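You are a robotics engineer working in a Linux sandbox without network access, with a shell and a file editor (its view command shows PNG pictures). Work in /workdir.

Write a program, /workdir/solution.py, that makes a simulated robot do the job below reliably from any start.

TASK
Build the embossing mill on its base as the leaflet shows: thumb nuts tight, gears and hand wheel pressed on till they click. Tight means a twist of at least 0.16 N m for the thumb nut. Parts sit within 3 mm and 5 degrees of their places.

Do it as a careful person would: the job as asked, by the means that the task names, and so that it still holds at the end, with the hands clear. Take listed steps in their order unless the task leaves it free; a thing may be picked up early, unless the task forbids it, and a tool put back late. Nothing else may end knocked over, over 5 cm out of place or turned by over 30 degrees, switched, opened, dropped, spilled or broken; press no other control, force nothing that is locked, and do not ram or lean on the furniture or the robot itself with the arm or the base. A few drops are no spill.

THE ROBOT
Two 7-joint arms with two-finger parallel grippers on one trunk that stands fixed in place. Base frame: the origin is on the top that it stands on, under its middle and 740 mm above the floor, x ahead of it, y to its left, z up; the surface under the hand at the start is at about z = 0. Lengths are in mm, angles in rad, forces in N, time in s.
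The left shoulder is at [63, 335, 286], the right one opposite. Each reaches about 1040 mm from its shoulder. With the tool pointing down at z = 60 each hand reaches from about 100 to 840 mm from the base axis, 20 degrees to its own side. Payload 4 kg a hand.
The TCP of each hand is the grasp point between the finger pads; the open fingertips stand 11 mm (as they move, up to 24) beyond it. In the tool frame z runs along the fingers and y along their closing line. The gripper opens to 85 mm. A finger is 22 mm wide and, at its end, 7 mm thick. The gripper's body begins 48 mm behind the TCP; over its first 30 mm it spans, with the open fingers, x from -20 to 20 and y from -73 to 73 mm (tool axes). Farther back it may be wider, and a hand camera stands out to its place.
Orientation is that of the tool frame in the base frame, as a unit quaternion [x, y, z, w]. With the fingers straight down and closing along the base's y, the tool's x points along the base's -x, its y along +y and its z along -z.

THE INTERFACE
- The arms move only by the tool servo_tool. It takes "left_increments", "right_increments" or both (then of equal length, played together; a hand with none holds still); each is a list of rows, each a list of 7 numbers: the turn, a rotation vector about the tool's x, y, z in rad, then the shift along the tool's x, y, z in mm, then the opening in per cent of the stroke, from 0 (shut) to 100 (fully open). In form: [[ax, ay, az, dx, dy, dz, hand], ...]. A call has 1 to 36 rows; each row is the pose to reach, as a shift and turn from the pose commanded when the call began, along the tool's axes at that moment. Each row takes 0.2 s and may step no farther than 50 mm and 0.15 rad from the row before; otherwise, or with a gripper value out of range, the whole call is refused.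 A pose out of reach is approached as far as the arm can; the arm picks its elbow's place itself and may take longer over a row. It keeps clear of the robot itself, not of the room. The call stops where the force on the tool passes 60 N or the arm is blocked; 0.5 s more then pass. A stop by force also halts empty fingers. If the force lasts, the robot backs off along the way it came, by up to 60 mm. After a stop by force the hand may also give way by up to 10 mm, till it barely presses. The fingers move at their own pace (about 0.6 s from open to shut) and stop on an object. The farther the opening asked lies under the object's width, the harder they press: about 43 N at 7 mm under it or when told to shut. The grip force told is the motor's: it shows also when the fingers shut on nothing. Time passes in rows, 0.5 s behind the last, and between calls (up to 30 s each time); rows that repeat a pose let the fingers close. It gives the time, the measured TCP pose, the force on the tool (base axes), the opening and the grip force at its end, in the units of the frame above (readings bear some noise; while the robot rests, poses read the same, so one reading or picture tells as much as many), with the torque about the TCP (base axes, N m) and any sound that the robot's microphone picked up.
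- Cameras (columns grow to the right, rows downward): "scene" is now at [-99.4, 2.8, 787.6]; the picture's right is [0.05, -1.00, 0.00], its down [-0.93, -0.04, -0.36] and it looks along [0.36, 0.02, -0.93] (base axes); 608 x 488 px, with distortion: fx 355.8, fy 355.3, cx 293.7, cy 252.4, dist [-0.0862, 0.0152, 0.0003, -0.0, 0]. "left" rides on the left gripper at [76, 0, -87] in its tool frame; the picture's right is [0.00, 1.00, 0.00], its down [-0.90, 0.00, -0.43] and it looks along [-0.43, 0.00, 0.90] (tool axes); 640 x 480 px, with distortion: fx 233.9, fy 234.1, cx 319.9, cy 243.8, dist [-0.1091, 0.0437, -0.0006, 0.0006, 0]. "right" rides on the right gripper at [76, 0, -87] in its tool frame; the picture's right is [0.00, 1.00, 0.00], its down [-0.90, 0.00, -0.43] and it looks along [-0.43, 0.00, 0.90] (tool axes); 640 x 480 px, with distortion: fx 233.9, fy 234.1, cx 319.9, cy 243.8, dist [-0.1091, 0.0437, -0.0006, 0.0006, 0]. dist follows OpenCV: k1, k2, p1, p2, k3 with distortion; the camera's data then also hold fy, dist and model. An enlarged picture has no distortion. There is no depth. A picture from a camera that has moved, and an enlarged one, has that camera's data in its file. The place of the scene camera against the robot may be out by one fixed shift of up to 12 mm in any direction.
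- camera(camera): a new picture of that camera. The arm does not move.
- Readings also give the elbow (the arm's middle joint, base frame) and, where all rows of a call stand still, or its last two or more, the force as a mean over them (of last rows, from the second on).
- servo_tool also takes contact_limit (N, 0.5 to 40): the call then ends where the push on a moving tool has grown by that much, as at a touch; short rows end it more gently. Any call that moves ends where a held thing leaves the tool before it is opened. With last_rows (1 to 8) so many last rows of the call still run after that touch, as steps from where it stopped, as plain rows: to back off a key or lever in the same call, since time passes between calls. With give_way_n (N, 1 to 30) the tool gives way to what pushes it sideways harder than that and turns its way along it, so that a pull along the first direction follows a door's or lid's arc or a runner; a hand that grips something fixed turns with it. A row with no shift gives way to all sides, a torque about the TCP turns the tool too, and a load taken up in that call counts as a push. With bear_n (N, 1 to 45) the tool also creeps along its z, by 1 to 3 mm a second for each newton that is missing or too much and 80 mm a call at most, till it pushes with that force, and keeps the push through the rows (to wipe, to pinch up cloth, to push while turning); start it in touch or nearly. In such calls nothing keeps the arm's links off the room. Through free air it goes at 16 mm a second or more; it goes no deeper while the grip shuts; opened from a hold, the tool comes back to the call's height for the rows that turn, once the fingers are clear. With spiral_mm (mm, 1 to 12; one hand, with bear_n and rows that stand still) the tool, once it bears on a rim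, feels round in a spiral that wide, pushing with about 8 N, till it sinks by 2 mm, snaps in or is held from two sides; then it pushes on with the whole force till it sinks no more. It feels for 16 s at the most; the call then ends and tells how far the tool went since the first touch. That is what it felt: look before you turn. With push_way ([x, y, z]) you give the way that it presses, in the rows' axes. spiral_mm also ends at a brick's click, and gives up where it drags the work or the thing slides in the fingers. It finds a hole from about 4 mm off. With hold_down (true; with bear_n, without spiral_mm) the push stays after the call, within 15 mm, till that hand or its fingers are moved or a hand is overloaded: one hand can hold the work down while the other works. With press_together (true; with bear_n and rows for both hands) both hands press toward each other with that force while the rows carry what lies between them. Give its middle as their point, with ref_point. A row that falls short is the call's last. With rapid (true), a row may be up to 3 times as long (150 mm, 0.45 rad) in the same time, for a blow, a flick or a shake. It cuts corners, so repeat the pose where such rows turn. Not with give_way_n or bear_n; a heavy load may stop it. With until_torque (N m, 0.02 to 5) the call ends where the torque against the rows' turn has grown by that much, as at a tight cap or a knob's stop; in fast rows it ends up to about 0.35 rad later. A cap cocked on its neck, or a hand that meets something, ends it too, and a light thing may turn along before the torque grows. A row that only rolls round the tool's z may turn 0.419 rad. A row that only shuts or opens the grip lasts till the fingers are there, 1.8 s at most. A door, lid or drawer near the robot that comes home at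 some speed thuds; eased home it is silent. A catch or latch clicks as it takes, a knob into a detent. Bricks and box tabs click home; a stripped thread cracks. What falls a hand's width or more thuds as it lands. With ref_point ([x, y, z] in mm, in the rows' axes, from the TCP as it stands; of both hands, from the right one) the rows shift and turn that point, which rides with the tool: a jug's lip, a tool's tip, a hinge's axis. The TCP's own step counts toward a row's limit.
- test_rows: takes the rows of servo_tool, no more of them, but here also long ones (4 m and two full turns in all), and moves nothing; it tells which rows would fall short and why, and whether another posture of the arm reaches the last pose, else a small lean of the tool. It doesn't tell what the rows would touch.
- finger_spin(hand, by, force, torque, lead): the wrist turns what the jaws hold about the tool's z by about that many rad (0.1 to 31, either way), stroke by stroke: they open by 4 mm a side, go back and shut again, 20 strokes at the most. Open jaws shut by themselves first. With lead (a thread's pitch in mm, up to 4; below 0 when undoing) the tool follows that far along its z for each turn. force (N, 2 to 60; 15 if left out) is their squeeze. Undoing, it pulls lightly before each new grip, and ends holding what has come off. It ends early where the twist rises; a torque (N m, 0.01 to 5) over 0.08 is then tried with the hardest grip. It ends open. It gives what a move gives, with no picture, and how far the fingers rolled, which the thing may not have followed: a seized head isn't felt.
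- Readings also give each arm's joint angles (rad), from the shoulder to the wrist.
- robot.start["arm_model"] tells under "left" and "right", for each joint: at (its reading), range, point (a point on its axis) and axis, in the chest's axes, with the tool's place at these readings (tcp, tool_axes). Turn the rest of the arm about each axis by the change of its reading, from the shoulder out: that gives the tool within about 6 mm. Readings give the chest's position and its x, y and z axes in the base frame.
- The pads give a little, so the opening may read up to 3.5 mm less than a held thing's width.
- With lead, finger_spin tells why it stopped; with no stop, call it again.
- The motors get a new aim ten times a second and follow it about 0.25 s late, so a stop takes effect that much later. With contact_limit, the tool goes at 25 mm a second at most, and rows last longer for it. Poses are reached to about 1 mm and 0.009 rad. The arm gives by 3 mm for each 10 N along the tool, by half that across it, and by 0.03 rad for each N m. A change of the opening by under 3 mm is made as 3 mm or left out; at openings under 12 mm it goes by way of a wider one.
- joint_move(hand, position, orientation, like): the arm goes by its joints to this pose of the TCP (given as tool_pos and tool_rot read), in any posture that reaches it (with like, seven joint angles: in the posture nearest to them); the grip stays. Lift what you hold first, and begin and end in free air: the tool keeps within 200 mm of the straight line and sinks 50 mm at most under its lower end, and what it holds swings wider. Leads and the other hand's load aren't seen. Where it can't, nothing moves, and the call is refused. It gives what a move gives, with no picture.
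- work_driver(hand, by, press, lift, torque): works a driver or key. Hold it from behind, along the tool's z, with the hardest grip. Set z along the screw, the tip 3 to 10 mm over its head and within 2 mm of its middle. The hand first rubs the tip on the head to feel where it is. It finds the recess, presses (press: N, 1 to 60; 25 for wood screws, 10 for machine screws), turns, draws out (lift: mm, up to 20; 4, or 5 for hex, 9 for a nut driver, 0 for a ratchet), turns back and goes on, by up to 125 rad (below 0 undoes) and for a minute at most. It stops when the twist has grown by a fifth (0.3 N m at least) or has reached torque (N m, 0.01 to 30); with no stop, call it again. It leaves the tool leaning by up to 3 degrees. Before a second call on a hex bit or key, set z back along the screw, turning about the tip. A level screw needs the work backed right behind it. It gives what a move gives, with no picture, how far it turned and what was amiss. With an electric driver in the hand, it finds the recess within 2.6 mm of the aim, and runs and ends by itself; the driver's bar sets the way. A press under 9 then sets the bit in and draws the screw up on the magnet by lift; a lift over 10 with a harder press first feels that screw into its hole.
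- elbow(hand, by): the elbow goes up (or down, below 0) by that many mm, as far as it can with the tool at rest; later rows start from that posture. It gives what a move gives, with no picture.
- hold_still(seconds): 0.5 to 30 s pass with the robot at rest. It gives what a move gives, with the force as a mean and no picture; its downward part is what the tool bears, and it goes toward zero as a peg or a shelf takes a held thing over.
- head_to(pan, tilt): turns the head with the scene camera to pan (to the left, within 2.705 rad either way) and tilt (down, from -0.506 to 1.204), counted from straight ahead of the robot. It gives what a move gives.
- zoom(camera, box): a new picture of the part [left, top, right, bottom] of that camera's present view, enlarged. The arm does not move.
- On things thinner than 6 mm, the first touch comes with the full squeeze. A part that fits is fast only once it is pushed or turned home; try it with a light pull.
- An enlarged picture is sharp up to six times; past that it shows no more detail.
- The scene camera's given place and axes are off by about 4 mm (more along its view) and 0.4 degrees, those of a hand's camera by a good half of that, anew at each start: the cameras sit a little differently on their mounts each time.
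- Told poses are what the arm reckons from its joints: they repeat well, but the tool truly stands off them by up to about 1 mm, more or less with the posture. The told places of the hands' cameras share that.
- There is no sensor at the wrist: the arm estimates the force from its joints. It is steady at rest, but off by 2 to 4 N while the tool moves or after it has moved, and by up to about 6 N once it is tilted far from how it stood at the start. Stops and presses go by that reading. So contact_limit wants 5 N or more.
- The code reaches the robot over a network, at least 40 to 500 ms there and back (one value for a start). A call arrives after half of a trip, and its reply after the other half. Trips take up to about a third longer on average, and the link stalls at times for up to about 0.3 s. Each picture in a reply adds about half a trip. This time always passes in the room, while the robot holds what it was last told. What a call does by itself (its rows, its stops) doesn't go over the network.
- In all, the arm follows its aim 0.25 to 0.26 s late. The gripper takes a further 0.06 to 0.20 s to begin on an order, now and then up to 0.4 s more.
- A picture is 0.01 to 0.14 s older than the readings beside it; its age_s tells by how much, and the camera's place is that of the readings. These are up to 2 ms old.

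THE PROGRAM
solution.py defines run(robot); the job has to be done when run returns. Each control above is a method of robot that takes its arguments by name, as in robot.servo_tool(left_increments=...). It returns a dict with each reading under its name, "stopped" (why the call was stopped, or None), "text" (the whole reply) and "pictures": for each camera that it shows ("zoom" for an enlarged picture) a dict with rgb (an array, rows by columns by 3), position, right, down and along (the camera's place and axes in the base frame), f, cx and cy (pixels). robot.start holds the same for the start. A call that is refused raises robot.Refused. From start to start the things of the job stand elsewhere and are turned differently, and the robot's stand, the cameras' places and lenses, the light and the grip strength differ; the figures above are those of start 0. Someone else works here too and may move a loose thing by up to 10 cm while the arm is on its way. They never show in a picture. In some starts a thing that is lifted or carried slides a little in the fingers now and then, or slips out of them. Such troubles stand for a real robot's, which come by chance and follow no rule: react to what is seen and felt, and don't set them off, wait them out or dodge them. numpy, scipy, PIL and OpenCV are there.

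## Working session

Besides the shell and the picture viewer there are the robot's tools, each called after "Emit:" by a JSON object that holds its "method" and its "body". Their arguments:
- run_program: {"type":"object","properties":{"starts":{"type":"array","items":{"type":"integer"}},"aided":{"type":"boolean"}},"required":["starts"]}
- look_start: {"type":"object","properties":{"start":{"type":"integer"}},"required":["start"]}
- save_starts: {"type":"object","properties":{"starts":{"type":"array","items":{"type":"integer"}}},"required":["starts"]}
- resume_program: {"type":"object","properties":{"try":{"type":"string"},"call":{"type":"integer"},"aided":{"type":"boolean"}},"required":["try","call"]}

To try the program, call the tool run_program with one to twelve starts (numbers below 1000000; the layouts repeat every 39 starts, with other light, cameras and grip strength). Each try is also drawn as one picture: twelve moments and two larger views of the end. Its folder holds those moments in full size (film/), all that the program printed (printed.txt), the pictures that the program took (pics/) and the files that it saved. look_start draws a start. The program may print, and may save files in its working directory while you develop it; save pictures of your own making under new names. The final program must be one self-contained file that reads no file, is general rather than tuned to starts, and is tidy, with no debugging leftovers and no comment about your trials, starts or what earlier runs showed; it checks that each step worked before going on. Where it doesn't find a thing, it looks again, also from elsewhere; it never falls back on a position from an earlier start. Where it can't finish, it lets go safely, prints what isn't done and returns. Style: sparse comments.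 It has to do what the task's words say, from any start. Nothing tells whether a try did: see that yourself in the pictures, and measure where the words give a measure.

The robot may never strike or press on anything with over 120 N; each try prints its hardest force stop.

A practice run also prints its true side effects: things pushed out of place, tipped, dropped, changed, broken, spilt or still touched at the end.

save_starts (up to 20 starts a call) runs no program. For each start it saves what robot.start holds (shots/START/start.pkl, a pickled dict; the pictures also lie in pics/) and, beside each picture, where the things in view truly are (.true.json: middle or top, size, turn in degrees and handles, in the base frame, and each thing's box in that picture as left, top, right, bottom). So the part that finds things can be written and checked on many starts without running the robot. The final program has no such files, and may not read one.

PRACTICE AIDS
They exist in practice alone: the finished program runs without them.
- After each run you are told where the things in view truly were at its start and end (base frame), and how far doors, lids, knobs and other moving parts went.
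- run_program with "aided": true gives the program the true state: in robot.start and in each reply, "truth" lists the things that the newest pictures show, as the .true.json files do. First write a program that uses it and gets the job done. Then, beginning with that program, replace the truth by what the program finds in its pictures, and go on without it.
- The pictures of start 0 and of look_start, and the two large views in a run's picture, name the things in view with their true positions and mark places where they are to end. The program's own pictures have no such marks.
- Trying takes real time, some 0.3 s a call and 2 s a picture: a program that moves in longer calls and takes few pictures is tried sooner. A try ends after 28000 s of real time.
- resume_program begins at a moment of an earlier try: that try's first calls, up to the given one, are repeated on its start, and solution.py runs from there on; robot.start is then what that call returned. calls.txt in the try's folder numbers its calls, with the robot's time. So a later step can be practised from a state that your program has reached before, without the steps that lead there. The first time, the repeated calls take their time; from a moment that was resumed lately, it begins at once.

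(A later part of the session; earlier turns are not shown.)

Emit:
{"method": "run_program", "body": {"starts": [214,215,216,217,218,219,220,221,222,223,224,225]}}

```text
start 214: the program ran to its end; ended at 2070 s after 777 calls; force stops 0; side effects: none; picture: runs/043_start214/film.png
truly, at the start (base frame, mm): side cheek middle [227.0, 181.0, 20.0], turned -179.0 degrees; side cheek middle [163.0, 423.0, 20.0], turned 38.0 degrees; white bearing middle [37.0, 187.0, 20.0], turned 153.0 degrees; white bearing middle [264.0, 326.0, 20.0], turned 83.0 degrees; black bearing middle [339.0, 122.0, 9.0], turned -33.0 degrees; black bearing middle [113.0, -59.0, 9.0], turned 21.0 degrees; pressure pad middle [373.0, 284.0, 4.0], turned 68.0 degrees; pressure pad middle [494.0, 243.0, 4.0], turned -59.0 degrees; feed table middle [423.0, 117.0, 28.0], turned -82.0 degrees; feed table middle [551.0, 409.0, 28.0], turned 14.0 degrees; plain roller middle [369.0, -69.0, 22.0], turned -179.0 degrees; patterned roller middle [442.0, -66.0, 22.0], turned 179.0 degrees; top bridge middle [542.0, -370.0, 16.0], turned 169.0 degrees; thumb nut middle [240.0, -149.0, 9.0], turned 127.0 degrees; thumb nut middle [85.0, -222.0, 9.0], turned 119.0 degrees; thumb nut middle [199.0, -543.0, 9.0], turned 83.0 degrees
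truly, at the end (base frame, mm): side cheek middle [248.0, 31.0, 34.0], turned -90.0 degrees; side cheek middle [248.0, -110.0, 34.0], turned 90.0 degrees; white bearing middle [248.0, -110.0, 74.0], turned 90.0 degrees; white bearing middle [248.0, 31.0, 74.0], turned 90.0 degrees; black bearing middle [248.0, -109.0, 103.0], turned -90.0 degrees; black bearing middle [248.0, 31.0, 103.0], turned -90.0 degrees; pressure pad middle [248.0, 30.0, 115.0], turned 90.0 degrees; pressure pad middle [248.0, -110.0, 115.0], turned -90.0 degrees; feed table middle [298.0, -39.0, 42.0], turned -89.0 degrees; feed table middle [198.0, -40.0, 42.0], turned -90.0 degrees; plain roller middle [248.0, -53.0, 54.0], turned 180.0 degrees; patterned roller middle [248.0, -44.0, 93.0], turned -179.0 degrees; top bridge middle [248.0, -40.0, 135.0], turned -90.0 degrees; thumb nut middle [218.0, -110.0, 137.0], turned -65.0 degrees; thumb nut middle [278.0, -110.0, 137.0], turned 78.0 degrees; thumb nut middle [218.0, 30.0, 140.0], turned -119.0 degrees
DONE 1798963121.10968 1798967344.5484273

start 215: the program ran to its end; ended at 1814 s after 652 calls; force stops 0; side effects: none; picture: runs/043_start215/film.png
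truly, at the start (base frame, mm): side cheek middle [156.0, 107.0, 20.0], turned 23.0 degrees; side cheek middle [100.0, 455.0, 20.0], turned 10.0 degrees; white bearing middle [367.0, 561.0, 20.0], turned 23.0 degrees; white bearing middle [326.0, 435.0, 20.0], turned 33.0 degrees; black bearing middle [216.0, 247.0, 9.0], turned -64.0 degrees; black bearing middle [329.0, 331.0, 9.0], turned 155.0 degrees; pressure pad middle [151.0, 569.0, 4.0], turned -109.0 degrees; pressure pad middle [134.0, 217.0, 4.0], turned 2.0 degrees; feed table middle [440.0, 269.0, 28.0], turned -90.0 degrees; feed table middle [600.0, 450.0, 28.0], turned -145.0 degrees; plain roller middle [415.0, 83.0, 22.0], turned 179.0 degrees; patterned roller middle [487.0, 85.0, 22.0], turned 178.0 degrees; top bridge middle [456.0, -233.0, 16.0], turned -6.0 degrees; thumb nut middle [192.0, -259.0, 9.0], turned -97.0 degrees; thumb nut middle [239.0, -146.0, 9.0], turned -101.0 degrees; thumb nut middle [398.0, -70.0, 9.0], turned 22.0 degrees
truly, at the end (base frame, mm): side cheek middle [298.0, 40.0, 34.0], turned 90.0 degrees; side cheek middle [298.0, 181.0, 34.0], turned -90.0 degrees; white bearing middle [298.0, 181.0, 74.0], turned 90.0 degrees; white bearing middle [298.0, 40.0, 74.0], turned 90.0 degrees; black bearing middle [298.0, 181.0, 103.0], turned 90.0 degrees; black bearing middle [298.0, 40.0, 103.0], turned 90.0 degrees; pressure pad middle [297.0, 181.0, 115.0], turned -90.0 degrees; pressure pad middle [299.0, 41.0, 115.0], turned 90.0 degrees; feed table middle [348.0, 111.0, 42.0], turned -90.0 degrees; feed table middle [248.0, 110.0, 42.0], turned -90.0 degrees; plain roller middle [298.0, 97.0, 54.0], turned 180.0 degrees; patterned roller middle [298.0, 106.0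, 93.0], turned -179.0 degrees; top bridge middle [298.0, 110.0, 135.0], turned 90.0 degrees; thumb nut middle [268.0, 40.0, 137.0], turned -82.0 degrees; thumb nut middle [268.0, 180.0, 137.0], turned -101.0 degrees; thumb nut middle [328.0, 180.0, 137.0], turned 20.0 degrees
DONE 1798963120.392517 1798966291.2509608

start 216: the program ran to its end; ended at 1627 s after 526 calls; force stops 0; side effects: none; picture: runs/043_start216/film.png
truly, at the start (base frame, mm): side cheek middle [139.0, 94.0, 20.0], turned 57.0 degrees; side cheek middle [147.0, -254.0, 20.0], turned -165.0 degrees; white bearing middle [92.0, -126.0, 20.0], turned 17.0 degrees; white bearing middle [287.0, 98.0, 20.0], turned -64.0 degrees; black bearing middle [259.0, 10.0, 9.0], turned -164.0 degrees; black bearing middle [402.0, 110.0, 9.0], turned 96.0 degrees; pressure pad middle [204.0, 264.0, 4.0], turned 151.0 degrees; pressure pad middle [330.0, 196.0, 4.0], turned -33.0 degrees; feed table middle [457.0, 3.0, 28.0], turned -120.0 degrees; feed table middle [519.0, 145.0, 28.0], turned 85.0 degrees; plain roller middle [419.0, -201.0, 22.0], turned 174.0 degrees; patterned roller middle [492.0, -206.0, 22.0], turned 172.0 degrees; top bridge middle [535.0, -494.0, 16.0], turned 178.0 degrees; thumb nut middle [214.0, -321.0, 9.0], turned 4.0 degrees; thumb nut middle [319.0, -358.0, 9.0], turned -20.0 degrees; thumb nut middle [280.0, -560.0, 9.0], turned -103.0 degrees
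truly, at the end (base frame, mm): side cheek middle [298.0, -119.0, 34.0], turned 90.0 degrees; side cheek middle [299.0, -260.0, 34.0], turned 90.0 degrees; white bearing middle [299.0, -260.0, 74.0], turned 90.0 degrees; white bearing middle [298.0, -119.0, 74.0], turned -90.0 degrees; black bearing middle [298.0, -119.0, 103.0], turned -90.0 degrees; black bearing middle [299.0, -259.0, 103.0], turned 90.0 degrees; pressure pad middle [299.0, -259.0, 115.0], turned 90.0 degrees; pressure pad middle [299.0, -120.0, 115.0], turned -90.0 degrees; feed table middle [248.0, -190.0, 42.0], turned -90.0 degrees; feed table middle [348.0, -191.0, 42.0], turned 90.0 degrees; plain roller middle [298.0, -203.0, 54.0], turned -180.0 degrees; patterned roller middle [298.0, -194.0, 93.0], turned -179.0 degrees; top bridge middle [298.0, -189.0, 135.0], turned 90.0 degrees; thumb nut middle [328.0, -120.0, 137.0], turned 6.0 degrees; thumb nut middle [268.0, -260.0, 137.0], turned -20.0 degrees; thumb nut middle [328.0, -260.0, 137.0], turned -101.0 degrees
DONE 1798963171.7594502 1798966192.8724306

start 217: the program ran to its end; ended at 1892 s after 609 calls; force stops 0; side effects: none; picture: runs/043_start217/film.png
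truly, at the start (base frame, mm): side cheek middle [199.0, 454.0, 20.0], turned 17.0 degrees; side cheek middle [364.0, 376.0, 20.0], turned 14.0 degrees; white bearing middle [372.0, 499.0, 20.0], turned -32.0 degrees; white bearing middle [202.0, 244.0, 20.0], turned -62.0 degrees; black bearing middle [363.0, 245.0, 9.0], turned -49.0 degrees; black bearing middle [226.0, 313.0, 9.0], turned -99.0 degrees; pressure pad middle [264.0, 456.0, 4.0], turned -7.0 degrees; pressure pad middle [618.0, 388.0, 4.0], turned 1.0 degrees; feed table middle [503.0, 310.0, 28.0], turned -90.0 degrees; feed table middle [487.0, 514.0, 28.0], turned 153.0 degrees; plain roller middle [415.0, -17.0, 22.0], turned -176.0 degrees; patterned roller middle [487.0, -9.0, 22.0], turned -177.0 degrees; top bridge middle [566.0, -194.0, 16.0], turned 7.0 degrees; thumb nut middle [259.0, -108.0, 9.0], turned -13.0 degrees; thumb nut middle [435.0, -377.0, 9.0], turned -63.0 degrees; thumb nut middle [349.0, -348.0, 9.0], turned -177.0 degrees
truly, at the end (base frame, mm): side cheek middle [298.0, 181.0, 34.0], turned -90.0 degrees; side cheek middle [298.0, 40.0, 34.0], turned 90.0 degrees; white bearing middle [298.0, 40.0, 74.0], turned -90.0 degrees; white bearing middle [298.0, 181.0, 74.0], turned -90.0 degrees; black bearing middle [299.0, 40.0, 103.0], turned -90.0 degrees; black bearing middle [298.0, 181.0, 103.0], turned -90.0 degrees; pressure pad middle [298.0, 181.0, 115.0], turned -90.0 degrees; pressure pad middle [298.0, 40.0, 115.0], turned 90.0 degrees; feed table middle [247.0, 110.0, 42.0], turned -90.0 degrees; feed table middle [348.0, 111.0, 42.0], turned 89.0 degrees; plain roller middle [298.0, 97.0, 54.0], turned -180.0 degrees; patterned roller middle [298.0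, 106.0, 93.0], turned -179.0 degrees; top bridge middle [297.0, 111.0, 135.0], turned -90.0 degrees; thumb nut middle [328.0, 40.0, 137.0], turned -13.0 degrees; thumb nut middle [268.0, 180.0, 137.0], turned -85.0 degrees; thumb nut middle [268.0, 40.0, 137.0], turned -176.0 degrees
DONE 1798963120.9391062 1798966680.5303752

start 218: the program ran to its end; ended at 2021 s after 630 calls; force stops 0; side effects: none; picture: runs/043_start218/film.png
truly, at the start (base frame, mm): side cheek middle [361.0, 135.0, 20.0], turned 118.0 degrees; side cheek middle [442.0, 177.0, 20.0], turned -169.0 degrees; white bearing middle [534.0, 333.0, 20.0], turned -86.0 degrees; white bearing middle [231.0, 417.0, 20.0], turned 14.0 degrees; black bearing middle [92.0, 96.0, 9.0], turned 20.0 degrees; black bearing middle [273.0, 264.0, 9.0], turned 92.0 degrees; pressure pad middle [203.0, 183.0, 4.0], turned -175.0 degrees; pressure pad middle [324.0, 361.0, 4.0], turned 7.0 degrees; feed table middle [503.0, 210.0, 28.0], turned -90.0 degrees; feed table middle [525.0, 429.0, 28.0], turned -29.0 degrees; plain roller middle [437.0, -4.0, 22.0], turned -175.0 degrees; patterned roller middle [509.0, 5.0, 22.0], turned -177.0 degrees; top bridge middle [472.0, -252.0, 16.0], turned -88.0 degrees; thumb nut middle [95.0, -34.0, 9.0], turned 91.0 degrees; thumb nut middle [197.0, -285.0, 9.0], turned 100.0 degrees; thumb nut middle [314.0, -199.0, 9.0], turned -153.0 degrees
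truly, at the end (base frame, mm): side cheek middle [298.0, 81.0, 34.0], turned 90.0 degrees; side cheek middle [298.0, -60.0, 34.0], turned -90.0 degrees; white bearing middle [298.0, 81.0, 74.0], turned -90.0 degrees; white bearing middle [299.0, -59.0, 74.0], turned 90.0 degrees; black bearing middle [298.0, 81.0, 103.0], turned 90.0 degrees; black bearing middle [299.0, -59.0, 103.0], turned 90.0 degrees; pressure pad middle [297.0, 80.0, 115.0], turned -90.0 degrees; pressure pad middle [299.0, -60.0, 115.0], turned 90.0 degrees; feed table middle [348.0, 10.0, 42.0], turned -90.0 degrees; feed table middle [247.0, 10.0, 42.0], turned -90.0 degrees; plain roller middle [298.0, -3.0, 54.0], turned -178.0 degrees; patterned roller middle [298.0, 6.0, 93.0], turned -179.0 degrees; top bridge middle [298.0, 10.0, 135.0], turned -90.0 degrees; thumb nut middle [268.0, -60.0, 137.0], turned 97.0 degrees; thumb nut middle [328.0, -60.0, 137.0], turned 104.0 degrees; thumb nut middle [268.0, 80.0, 137.0], turned -151.0 degrees
DONE 1798963169.3229473 1798966579.1615577

start 219: the program ran to its end; ended at 1828 s after 573 calls; force stops 0; side effects: none; picture: runs/043_start219/film.png
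truly, at the start (base frame, mm): side cheek middle [382.0, 341.0, 20.0], turned -131.0 degrees; side cheek middle [465.0, 415.0, 20.0], turned -88.0 degrees; white bearing middle [136.0, 460.0, 20.0], turned -71.0 degrees; white bearing middle [306.0, 483.0, 20.0], turned 179.0 degrees; black bearing middle [135.0, 50.0, 9.0], turned 127.0 degrees; black bearing middle [243.0, 375.0, 9.0], turned -117.0 degrees; pressure pad middle [620.0, 452.0, 4.0], turned -147.0 degrees; pressure pad middle [152.0, 235.0, 4.0], turned -65.0 degrees; feed table middle [471.0, 267.0, 28.0], turned -91.0 degrees; feed table middle [448.0, 556.0, 28.0], turned -114.0 degrees; plain roller middle [424.0, 94.0, 22.0], turned -174.0 degrees; patterned roller middle [496.0, 104.0, 22.0], turned -175.0 degrees; top bridge middle [451.0, -217.0, 16.0], turned -79.0 degrees; thumb nut middle [336.0, -283.0, 9.0], turned 74.0 degrees; thumb nut middle [387.0, -84.0, 9.0], turned 163.0 degrees; thumb nut middle [297.0, -210.0, 9.0], turned -175.0 degrees
truly, at the end (base frame, mm): side cheek middle [298.0, 181.0, 34.0], turned -90.0 degrees; side cheek middle [298.0, 40.0, 34.0], turned -90.0 degrees; white bearing middle [298.0, 181.0, 74.0], turned -90.0 degrees; white bearing middle [298.0, 41.0, 74.0], turned 90.0 degrees; black bearing middle [298.0, 41.0, 103.0], turned -90.0 degrees; black bearing middle [298.0, 181.0, 103.0], turned -90.0 degrees; pressure pad middle [298.0, 181.0, 115.0], turned -90.0 degrees; pressure pad middle [299.0, 41.0, 115.0], turned -90.0 degrees; feed table middle [348.0, 111.0, 42.0], turned -90.0 degrees; feed table middle [248.0, 110.0, 42.0], turned -90.0 degrees; plain roller middle [298.0, 97.0, 54.0], turned -1.0 degrees; patterned roller middle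 [298.0, 106.0, 93.0], turned -179.0 degrees; top bridge middle [297.0, 111.0, 135.0], turned -90.0 degrees; thumb nut middle [268.0, 180.0, 137.0], turned 76.0 degrees; thumb nut middle [328.0, 180.0, 137.0], turned 166.0 degrees; thumb nut middle [328.0, 40.0, 137.0], turned -161.0 degrees
DONE 1798963147.280537 1798966529.300974

start 220: the program ran to its end; ended at 1939 s after 690 calls; force stops 0; side effects: none; picture: runs/043_start220/film.png
truly, at the start (base frame, mm): side cheek middle [104.0, -36.0, 20.0], turned -129.0 degrees; side cheek middle [60.0, 195.0, 20.0], turned 100.0 degrees; white bearing middle [170.0, 494.0, 20.0], turned 119.0 degrees; white bearing middle [116.0, 104.0, 20.0], turned 110.0 degrees; black bearing middle [230.0, 399.0, 9.0], turned 118.0 degrees; black bearing middle [159.0, 262.0, 9.0], turned 170.0 degrees; pressure pad middle [409.0, 245.0, 4.0], turned -92.0 degrees; pressure pad middle [437.0, 337.0, 4.0], turned 100.0 degrees; feed table middle [281.0, 205.0, 28.0], turned 36.0 degrees; feed table middle [477.0, 449.0, 28.0], turned -66.0 degrees; plain roller middle [374.0, 10.0, 22.0], turned -167.0 degrees; patterned roller middle [444.0, 29.0, 22.0], turned -168.0 degrees; top bridge middle [448.0, -293.0, 16.0], turned 58.0 degrees; thumb nut middle [323.0, -208.0, 9.0], turned 65.0 degrees; thumb nut middle [225.0, -54.0, 9.0], turned 77.0 degrees; thumb nut middle [39.0, -144.0, 9.0], turned 169.0 degrees
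truly, at the end (base frame, mm): side cheek middle [248.0, -10.0, 34.0], turned -90.0 degrees; side cheek middle [248.0, 131.0, 34.0], turned -90.0 degrees; white bearing middle [248.0, -9.0, 74.0], turned -90.0 degrees; white bearing middle [248.0, 131.0, 74.0], turned 90.0 degrees; black bearing middle [248.0, 131.0, 103.0], turned 90.0 degrees; black bearing middle [248.0, -9.0, 103.0], turned -90.0 degrees; pressure pad middle [248.0, 131.0, 115.0], turned -90.0 degrees; pressure pad middle [248.0, -10.0, 115.0], turned 90.0 degrees; feed table middle [298.0, 61.0, 42.0], turned 90.0 degrees; feed table middle [198.0, 60.0, 42.0], turned -90.0 degrees; plain roller middle [248.0, 47.0, 54.0], turned -180.0 degrees; patterned roller middle [248.0, 56.0, 93.0], turned -179.0 degrees; top bridge middle [247.0, 59.0, 135.0], turned 90.0 degrees; thumb nut middle [278.0, 130.0, 137.0], turned 67.0 degrees; thumb nut middle [218.0, -10.0, 137.0], turned 79.0 degrees; thumb nut middle [218.0, 130.0, 137.0], turned 170.0 degrees
DONE 1798963121.3378448 1798966911.0591733

start 221: the program ran to its end; ended at 1815 s after 594 calls; force stops 0; side effects: none; picture: runs/043_start221/film.png
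truly, at the start (base frame, mm): side cheek middle [294.0, 178.0, 20.0], turned 80.0 degrees; side cheek middle [324.0, 441.0, 20.0], turned 15.0 degrees; white bearing middle [257.0, 536.0, 20.0], turned 175.0 degrees; white bearing middle [297.0, 338.0, 20.0], turned -62.0 degrees; black bearing middle [377.0, 412.0, 9.0], turned 178.0 degrees; black bearing middle [173.0, 419.0, 9.0], turned -30.0 degrees; pressure pad middle [156.0, 232.0, 4.0], turned 8.0 degrees; pressure pad middle [589.0, 314.0, 4.0], turned -71.0 degrees; feed table middle [448.0, 263.0, 28.0], turned -87.0 degrees; feed table middle [523.0, 495.0, 28.0], turned -140.0 degrees; plain roller middle [373.0, 49.0, 22.0], turned -178.0 degrees; patterned roller middle [446.0, 55.0, 22.0], turned -179.0 degrees; top bridge middle [291.0, -251.0, 16.0], turned -180.0 degrees; thumb nut middle [483.0, -198.0, 9.0], turned -1.0 degrees; thumb nut middle [350.0, -146.0, 9.0], turned -161.0 degrees; thumb nut middle [320.0, -74.0, 9.0], turned -115.0 degrees
truly, at the end (base frame, mm): side cheek middle [248.0, 131.0, 34.0], turned 90.0 degrees; side cheek middle [248.0, -10.0, 34.0], turned 90.0 degrees; white bearing middle [247.0, -10.0, 74.0], turned 90.0 degrees; white bearing middle [248.0, 131.0, 74.0], turned -90.0 degrees; black bearing middle [248.0, 131.0, 103.0], turned -90.0 degrees; black bearing middle [247.0, -9.0, 103.0], turned -90.0 degrees; pressure pad middle [247.0, 131.0, 115.0], turned 90.0 degrees; pressure pad middle [248.0, -9.0, 115.0], turned -90.0 degrees; feed table middle [198.0, 60.0, 42.0], turned 90.0 degrees; feed table middle [298.0, 60.0, 42.0], turned -90.0 degrees; plain roller middle [248.0, 47.0, 54.0], turned -179.0 degrees; patterned roller middle [248.0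, 56.0, 93.0], turned -180.0 degrees; top bridge middle [248.0, 60.0, 135.0], turned 90.0 degrees; thumb nut middle [278.0, -10.0, 137.0], turned -1.0 degrees; thumb nut middle [218.0, 130.0, 137.0], turned -159.0 degrees; thumb nut middle [278.0, 130.0, 137.0], turned -111.0 degrees
DONE 1798963148.892764 1798966664.3683858

start 222: the program ran to its end; ended at 1593 s after 498 calls; force stops 0; side effects: none; picture: runs/043_start222/film.png
truly, at the start (base frame, mm): side cheek middle [115.0, 23.0, 20.0], turned 56.0 degrees; side cheek middle [206.0, 341.0, 20.0], turned -1.0 degrees; white bearing middle [398.0, 329.0, 20.0], turned -116.0 degrees; white bearing middle [301.0, 463.0, 20.0], turned 43.0 degrees; black bearing middle [308.0, 231.0, 9.0], turned 111.0 degrees; black bearing middle [103.0, 224.0, 9.0], turned -179.0 degrees; pressure pad middle [540.0, 313.0, 4.0], turned -114.0 degrees; pressure pad middle [239.0, 134.0, 4.0], turned 68.0 degrees; feed table middle [503.0, 210.0, 28.0], turned -90.0 degrees; feed table middle [568.0, 434.0, 28.0], turned -22.0 degrees; plain roller middle [416.0, 25.0, 22.0], turned -171.0 degrees; patterned roller middle [487.0, 39.0, 22.0], turned -173.0 degrees; top bridge middle [391.0, -342.0, 16.0], turned -168.0 degrees; thumb nut middle [238.0, -320.0, 9.0], turned 130.0 degrees; thumb nut middle [389.0, -225.0, 9.0], turned -169.0 degrees; thumb nut middle [392.0, -450.0, 9.0], turned 146.0 degrees
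truly, at the end (base frame, mm): side cheek middle [298.0, 81.0, 34.0], turned -90.0 degrees; side cheek middle [298.0, -60.0, 34.0], turned -90.0 degrees; white bearing middle [298.0, 81.0, 74.0], turned -90.0 degrees; white bearing middle [298.0, -60.0, 74.0], turned 90.0 degrees; black bearing middle [298.0, 81.0, 103.0], turned 90.0 degrees; black bearing middle [298.0, -59.0, 103.0], turned -90.0 degrees; pressure pad middle [298.0, 81.0, 115.0], turned -90.0 degrees; pressure pad middle [298.0, -59.0, 115.0], turned 90.0 degrees; feed table middle [248.0, 10.0, 42.0], turned -90.0 degrees; feed table middle [348.0, 10.0, 42.0], turned -90.0 degrees; plain roller middle [298.0, -3.0, 54.0], turned 180.0 degrees; patterned roller middle [298.0, 6.0, 93.0], turned -179.0 degrees; top bridge middle [298.0, 10.0, 135.0], turned -90.0 degrees; thumb nut middle [268.0, -60.0, 137.0], turned 134.0 degrees; thumb nut middle [328.0, 80.0, 137.0], turned -166.0 degrees; thumb nut middle [268.0, 80.0, 137.0], turned 142.0 degrees
DONE 1798963143.09575 1798966113.6242933

start 223: the program ran to its end; ended at 1736 s after 551 calls; force stops 0; side effects: none; picture: runs/043_start223/film.png
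truly, at the start (base frame, mm): side cheek middle [170.0, 175.0, 20.0], turned 55.0 degrees; side cheek middle [133.0, 97.0, 20.0], turned 118.0 degrees; white bearing middle [157.0, 267.0, 20.0], turned 42.0 degrees; white bearing middle [253.0, 440.0, 20.0], turned 7.0 degrees; black bearing middle [302.0, 311.0, 9.0], turned 75.0 degrees; black bearing middle [420.0, 274.0, 9.0], turned 171.0 degrees; pressure pad middle [340.0, 459.0, 4.0], turned -74.0 degrees; pressure pad middle [257.0, 598.0, 4.0], turned 79.0 degrees; feed table middle [666.0, 413.0, 28.0], turned -78.0 degrees; feed table middle [458.0, 511.0, 28.0], turned 135.0 degrees; plain roller middle [435.0, 73.0, 22.0], turned -170.0 degrees; patterned roller middle [506.0, 88.0, 22.0], turned -172.0 degrees; top bridge middle [560.0, -261.0, 16.0], turned -46.0 degrees; thumb nut middle [109.0, -243.0, 9.0], turned 114.0 degrees; thumb nut middle [366.0, -243.0, 9.0], turned 151.0 degrees; thumb nut middle [215.0, -194.0, 9.0], turned 175.0 degrees
truly, at the end (base frame, mm): side cheek middle [298.0, 40.0, 34.0], turned 90.0 degrees; side cheek middle [297.0, 181.0, 34.0], turned 90.0 degrees; white bearing middle [298.0, 41.0, 74.0], turned 90.0 degrees; white bearing middle [298.0, 181.0, 74.0], turned 90.0 degrees; black bearing middle [298.0, 41.0, 103.0], turned 90.0 degrees; black bearing middle [298.0, 181.0, 103.0], turned 90.0 degrees; pressure pad middle [297.0, 181.0, 115.0], turned -90.0 degrees; pressure pad middle [298.0, 40.0, 115.0], turned 90.0 degrees; feed table middle [248.0, 110.0, 42.0], turned -90.0 degrees; feed table middle [348.0, 110.0, 42.0], turned 90.0 degrees; plain roller middle [298.0, 97.0, 54.0], turned 180.0 degrees; patterned roller middle [298.0, 106.0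, 93.0], turned -179.0 degrees; top bridge middle [298.0, 111.0, 135.0], turned -90.0 degrees; thumb nut middle [268.0, 40.0, 137.0], turned 115.0 degrees; thumb nut middle [328.0, 40.0, 137.0], turned 160.0 degrees; thumb nut middle [268.0, 180.0, 137.0], turned 176.0 degrees
DONE 1798963149.2486298 1798966005.428657

start 224: the program ran to its end; ended at 1933 s after 713 calls; force stops 0; side effects: none; picture: runs/043_start224/film.png
truly, at the start (base frame, mm): side cheek middle [183.0, 42.0, 20.0], turned 153.0 degrees; side cheek middle [539.0, 404.0, 20.0], turned 93.0 degrees; white bearing middle [189.0, 292.0, 20.0], turned 2.0 degrees; white bearing middle [141.0, 416.0, 20.0], turned 178.0 degrees; black bearing middle [400.0, 270.0, 9.0], turned -98.0 degrees; black bearing middle [351.0, 411.0, 9.0], turned 90.0 degrees; pressure pad middle [465.0, 521.0, 4.0], turned -41.0 degrees; pressure pad middle [248.0, 577.0, 4.0], turned -66.0 degrees; feed table middle [495.0, 316.0, 28.0], turned -85.0 degrees; feed table middle [666.0, 388.0, 28.0], turned -6.0 degrees; plain roller middle [437.0, 96.0, 22.0], turned -175.0 degrees; patterned roller middle [509.0, 105.0, 22.0], turned -177.0 degrees; top bridge middle [420.0, -162.0, 16.0], turned -153.0 degrees; thumb nut middle [302.0, -50.0, 9.0], turned 143.0 degrees; thumb nut middle [430.0, -53.0, 9.0], turned 61.0 degrees; thumb nut middle [279.0, -342.0, 9.0], turned 65.0 degrees
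truly, at the end (base frame, mm): side cheek middle [298.0, 40.0, 34.0], turned 90.0 degrees; side cheek middle [298.0, 181.0, 34.0], turned 90.0 degrees; white bearing middle [297.0, 181.0, 74.0], turned -90.0 degrees; white bearing middle [298.0, 40.0, 74.0], turned 90.0 degrees; black bearing middle [298.0, 41.0, 103.0], turned -90.0 degrees; black bearing middle [298.0, 181.0, 103.0], turned 90.0 degrees; pressure pad middle [298.0, 181.0, 115.0], turned -90.0 degrees; pressure pad middle [298.0, 41.0, 115.0], turned -90.0 degrees; feed table middle [348.0, 110.0, 42.0], turned -90.0 degrees; feed table middle [247.0, 111.0, 42.0], turned -90.0 degrees; plain roller middle [298.0, 97.0, 54.0], turned -11.0 degrees; patterned roller middle [298.0, 106.0, 93.0], turned -179.0 degrees; top bridge middle [298.0, 110.0, 135.0], turned -90.0 degrees; thumb nut middle [328.0, 40.0, 137.0], turned 147.0 degrees; thumb nut middle [268.0, 180.0, 137.0], turned 62.0 degrees; thumb nut middle [268.0, 40.0, 137.0], turned 66.0 degrees
DONE 1798963175.5649822 1798966690.4207907

start 225: the program ran to its end; ended at 1723 s after 594 calls; force stops 0; side effects: none; picture: runs/043_start225/film.png
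truly, at the start (base frame, mm): side cheek middle [291.0, -80.0, 20.0], turned -84.0 degrees; side cheek middle [288.0, 233.0, 20.0], turned 154.0 degrees; white bearing middle [357.0, 127.0, 20.0], turned -89.0 degrees; white bearing middle [100.0, 185.0, 20.0], turned -154.0 degrees; black bearing middle [173.0, -180.0, 9.0], turned -13.0 degrees; black bearing middle [351.0, 7.0, 9.0], turned 98.0 degrees; pressure pad middle [246.0, 56.0, 4.0], turned 1.0 degrees; pressure pad middle [452.0, 184.0, 4.0], turned 145.0 degrees; feed table middle [464.0, 62.0, 28.0], turned -78.0 degrees; feed table middle [652.0, 143.0, 28.0], turned 78.0 degrees; plain roller middle [430.0, -201.0, 22.0], turned -179.0 degrees; patterned roller middle [502.0, -197.0, 22.0], turned 179.0 degrees; top bridge middle [436.0, -463.0, 16.0], turned 1.0 degrees; thumb nut middle [193.0, -459.0, 9.0], turned 30.0 degrees; thumb nut middle [303.0, -504.0, 9.0], turned -82.0 degrees; thumb nut middle [253.0, -314.0, 9.0], turned 1.0 degrees
truly, at the end (base frame, mm): side cheek middle [298.0, -119.0, 34.0], turned -90.0 degrees; side cheek middle [299.0, -260.0, 34.0], turned 90.0 degrees; white bearing middle [298.0, -119.0, 74.0], turned -90.0 degrees; white bearing middle [299.0, -260.0, 74.0], turned -90.0 degrees; black bearing middle [299.0, -260.0, 103.0], turned -90.0 degrees; black bearing middle [298.0, -119.0, 103.0], turned 90.0 degrees; pressure pad middle [299.0, -259.0, 115.0], turned 90.0 degrees; pressure pad middle [297.0, -120.0, 115.0], turned 90.0 degrees; feed table middle [348.0, -190.0, 42.0], turned -90.0 degrees; feed table middle [248.0, -190.0, 42.0], turned 90.0 degrees; plain roller middle [299.0, -203.0, 54.0], turned -179.0 degrees; patterned roller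 middle [299.0, -194.0, 93.0], turned -179.0 degrees; top bridge middle [299.0, -190.0, 135.0], turned 90.0 degrees; thumb nut middle [328.0, -260.0, 137.0], turned 37.0 degrees; thumb nut middle [328.0, -120.0, 137.0], turned -78.0 degrees; thumb nut middle [268.0, -120.0, 137.0], turned 4.0 degrees
DONE 1798963174.4809003 1798966213.344792
```

```bash
cd /workdir && dev/s 043 330
```

```text
## 043_start214
  0 way@44: RELOC [55 fingers did not close on black bearing] RELOC
  3 side c@116: sp OFF140[0.84, 2.53, 0.24, 0.73, -0.38, -0.32]
  4 side c@140: [140 SEARCH] sp sp
  5 plain @229: OFF245[0.61, 2.13, 2.02, -1.2, 1.13, 0.01]
  6 white @245: sp
  8 patter@278: SL286(0.54 0,1,-1d) OFF294[0.45, 0.43, 0.46, 6.81, 0.63, 0.0] OFF301[0.53, 0.38, 0.78, 6.58, 0.27, 0.0]
  10 black@325: sp
  11 press@347: sp
  12 press@364: sp
  13 top b@382: sp OFF405[0.7, 1.6, 2.04, 3.98, 2.93, -0.78]
  14 thumb@447: [458 left fingers] sp OFF501[0.88, 0.37, 1.1, 2.54, -0.46, -0.22]
  15 thumb@501: OFF520[0.86, 0.05, 0.82, 7.08, 0.0, -0.43] [520 SQUARE [   2.91   -0.77   31.31 -179.13 ] OFF533[0.86, 0.51, 1.26, 2.11, -0.54, 0.39]
  16 thumb@533: [571 left arm fell short: None] SL572(0.85 -1,-6,-13d)
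  17 thumb@611: RELOC sp OFF665[0.39, 1.04, 0.63, 14.73, -0.01, 0.01] OFF666[0.39, 0.91, 0.68, 8.72, -0.04, 0.1] [666 is not on its seat] NESTED OFF680[0.79, 0.66, 1.55, 9.12, -0.32, 0.77] [680 SQUARE [  1.14  16.17  15.29  69.91  69.]
## 043_start215
  4 side c@108: [108 SEARCH] sp
  6 white @194: sp
  7 white @211: sp
  10 black@260: [274 left fingers] RELOC SL325(0.69 3,-5,-1d) sp sp
  11 press@335: sp
  13 top b@381: sp
  14 thumb@400: OFF420[0.85, -1.85, 0.21, 0.44, -0.04, -0.85]
  15 thumb@420: sp OFF439[0.84, -1.19, 0.69, 6.95, -0.34, -0.53] [439 SQUARE [   4.08   -0.15   30.63 -179.22 ]
  20 hand @565: [583 hand wheel left fingers]
## 043_start216
  1 feed t@44: sp
  3 side c@82: sp
  4 side c@107: sp
  10 black@221: sp
  12 press@257: sp
  13 top b@280: sp
  17 thumb@370: OFF385[0.84, -0.81, 0.3, 6.19, -0.13, -0.54] [385 SQUARE [   4.87    0.14   30.58 -176.4  ]
  18 yello@399: sp
  19 blue @424: [424 SEARCH] [461 fingers did not close on blue gear] sp
## 043_start217
  3 side c@82: sp
  4 side c@102: [102 SEARCH] sp
  5 plain @168: SL176(0.52 -1,3,-1d) OFF184[0.65, 0.04, 0.91, -3.18, 1.06, -0.0]
  9 black @245: sp
  10 black@261: [273 fingers did not close on black bearing] sp
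  12 press@326: sp
  13 top b@345: sp
  16 thumb@402: OFF419[0.86, -0.36, 1.0, 6.34, -0.57, -0.64] [419 SQUARE [ -0.91   2.08  30.07 162.73 -67.]
  17 thumb@433: thud452 [452 left fingers]
  19 blue @515: [528 REPLAN 48]
  20 hand @547: [606 REPLAN 48]
## 043_start218
  1 feed t@42: [53 left fingers]
  3 side c@99: sp
  4 side c@119: [127 left fingers] RELOC [163 REPLAN 48] RELOC sp
  7 white @233: SL247(0.83 2,4,-1d) sp
  10 black@294: sp
  11 press@314: sp
  13 top b@353: sp
  14 thumb@371: sp OFF390[0.87, -0.17, 0.88, 6.88, -0.57, -0.01] [390 SQUARE [  -0.13   -3.94   30.22 -121.69 ]
  15 thumb@403: [409 fingers did not close on thumb nut]
  16 thumb@441: sp OFF463[0.84, -0.93, -0.9, 6.13, 0.7, 0.11] [463 SQUARE [  1.73   4.15  28.94 150.88  87.]
  17 thumb@478: OFF494[0.81, 1.02, 0.25, 5.87, -0.11, 0.72] [494 SQUARE [   7.61   -1.09   31.72    0.04 ]
  19 blue @540: thud550 [550 blue gear left fingers]
## 043_start219
  3 side c@84: sp
  4 side c@103: sp
  5 plain @120: OFF135[0.69, 0.11, 0.52, -3.11, 1.1, 0.0]
  7 white @151: [151 SEARCH] sp
  10 black@249: sp
  11 press@265: sp
  12 press@282: sp
  13 top b@305: sp sp
  14 thumb@327: sp
  16 thumb@372: thud381 [381 left fingers]
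  17 thumb@413: OFF430[0.87, -0.58, 0.88, 6.67, 0.16, -0.42] [430 SQUARE [   6.44   -2.84   29.99 -175.91 ]
  18 yello@445: [445 SEARCH] [480 yellow gear left fingers]
  20 hand @541: sp
## 043_start220
  2 feed t@74: SL87(0.76 6,1,-0d)
  4 side c@114: sp
  7 white @181: [181 SEARCH] thud237 [237 left fingers] RELOC SL275(0.83 2,5,8d) [275 has slid too far in fingers] SL306(0.9 -0,6,0d)
  8 patter@313: SL322(0.57 0,-6,1d)
  9 black @330: sp
  10 black@348: thud363 [363 left fingers] RELOC [396 REPLAN 48] SL409(0.7 -6,4,-2d) sp OFF422[0.81, -1.88, 0.28, 1.34, 0.1, 0.07]
  11 press@422: sp
  12 press@440: sp
  13 top b@457: [473 REPLAN 30] SL479(0.69 -1,5,0d) sp
  17 thumb@559: sp OFF576[0.86, 0.31, 0.97, 7.25, -0.44, 0.15] [576 SQUARE [ -3.65 -15.98  28.96 -99.26 129.]
## 043_start221
  3 side c@89: [98 REPLAN 48]
  5 plain @129: OFF146[0.49, 0.02, 0.09, 7.75, -1.69, -0.02]
  7 white @210: [210 SEARCH]
  10 black@302: sp
  11 press@320: sp OFF349[0.82, -0.44, -0.39, 1.33, -0.08, -0.23]
  12 press@349: [362 SHOVE [589.18 313.14   4.08]] sp
  19 blue @519: sp
## 043_start222
  3 side c@83: sp
  4 side c@111: RELOC sp
  7 white @183: sp
  8 patter@200: SL208(0.57 4,-6,1d)
  9 black @216: sp
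  10 black@233: sp sp
  13 top b@291: SL303(0.68 -1,7,0d) sp
## 043_start223
  2 feed t@64: [72 fingers did not close on feed table]
  3 side c@102: sp
  5 plain @148: OFF165[0.74, -1.94, 1.88, -0.86, 0.62, -0.01]
  7 white @182: sp
  9 black @226: sp
  11 press@267: sp
  14 thumb@319: OFF336[0.9, 0.38, 1.04, 6.27, -0.32, 0.24] [336 SQUARE [ -2.42  -4.15  30.64 -85.37 147.]
  17 thumb@389: OFF411[0.85, -0.53, -0.64, 7.51, 0.63, -0.14] [411 SQUARE [  4.8    5.63  29.85 157.16  65.]
## 043_start224
  1 feed t@52: SL60(0.66 7,0,-0d) thud61 [61 left fingers]
  2 feed t@89: RELOC SL107(0.77 -3,1,-6d) [107 has slid too far in fingers] [145 left fingers] RELOC SL164(0.46 2,-2,-0d) SL228(0.65 1,3,-5d)
  3 side c@234: sp
  4 side c@253: sp
  6 white @294: sp
  7 white @323: [323 SEARCH] sp
  8 patter@391: sp
  9 black @408: sp
  13 top b@489: [497 top bridge left fingers]
  17 thumb@584: OFF600[0.82, 0.85, 1.03, 6.23, -0.61, 0.43] [600 SQUARE [   0.57    0.96   31.21   65.7  ]
  18 yello@613: [622 yellow gear left fingers]
## 043_start225
  0 way@44: RELOC
  3 side c@115: sp
  4 side c@138: sp
  5 plain @161: OFF176[0.47, -0.62, 0.34, -0.49, 0.1, -0.0]
  9 black @232: sp
  12 press@287: sp
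  13 top b@308: sp sp OFF332[0.44, 0.3, 0.94, -1.37, 0.76, -0.72]
  14 thumb@337: sp
  15 thumb@359: OFF375[0.87, -0.57, 1.07, 7.05, -0.58, -0.35] [375 SQUARE [   3.58  -10.95   31.51 -120.78 ]
  16 thumb@391: sp OFF408[0.87, -0.48, 1.82, 7.38, -0.43, -0.41] [408 SQUARE [   4.12   -2.38   32.   -166.59 ]
  17 thumb@422: [422 SEARCH] sp OFF487[0.83, -0.41, -0.67, 7.76, 0.26, -0.18] [487 SQUARE [  1.78   8.66  28.13 108.23  83.]
  18 yello@503: [515 REPLAN 48]
  20 hand @562: sp
```

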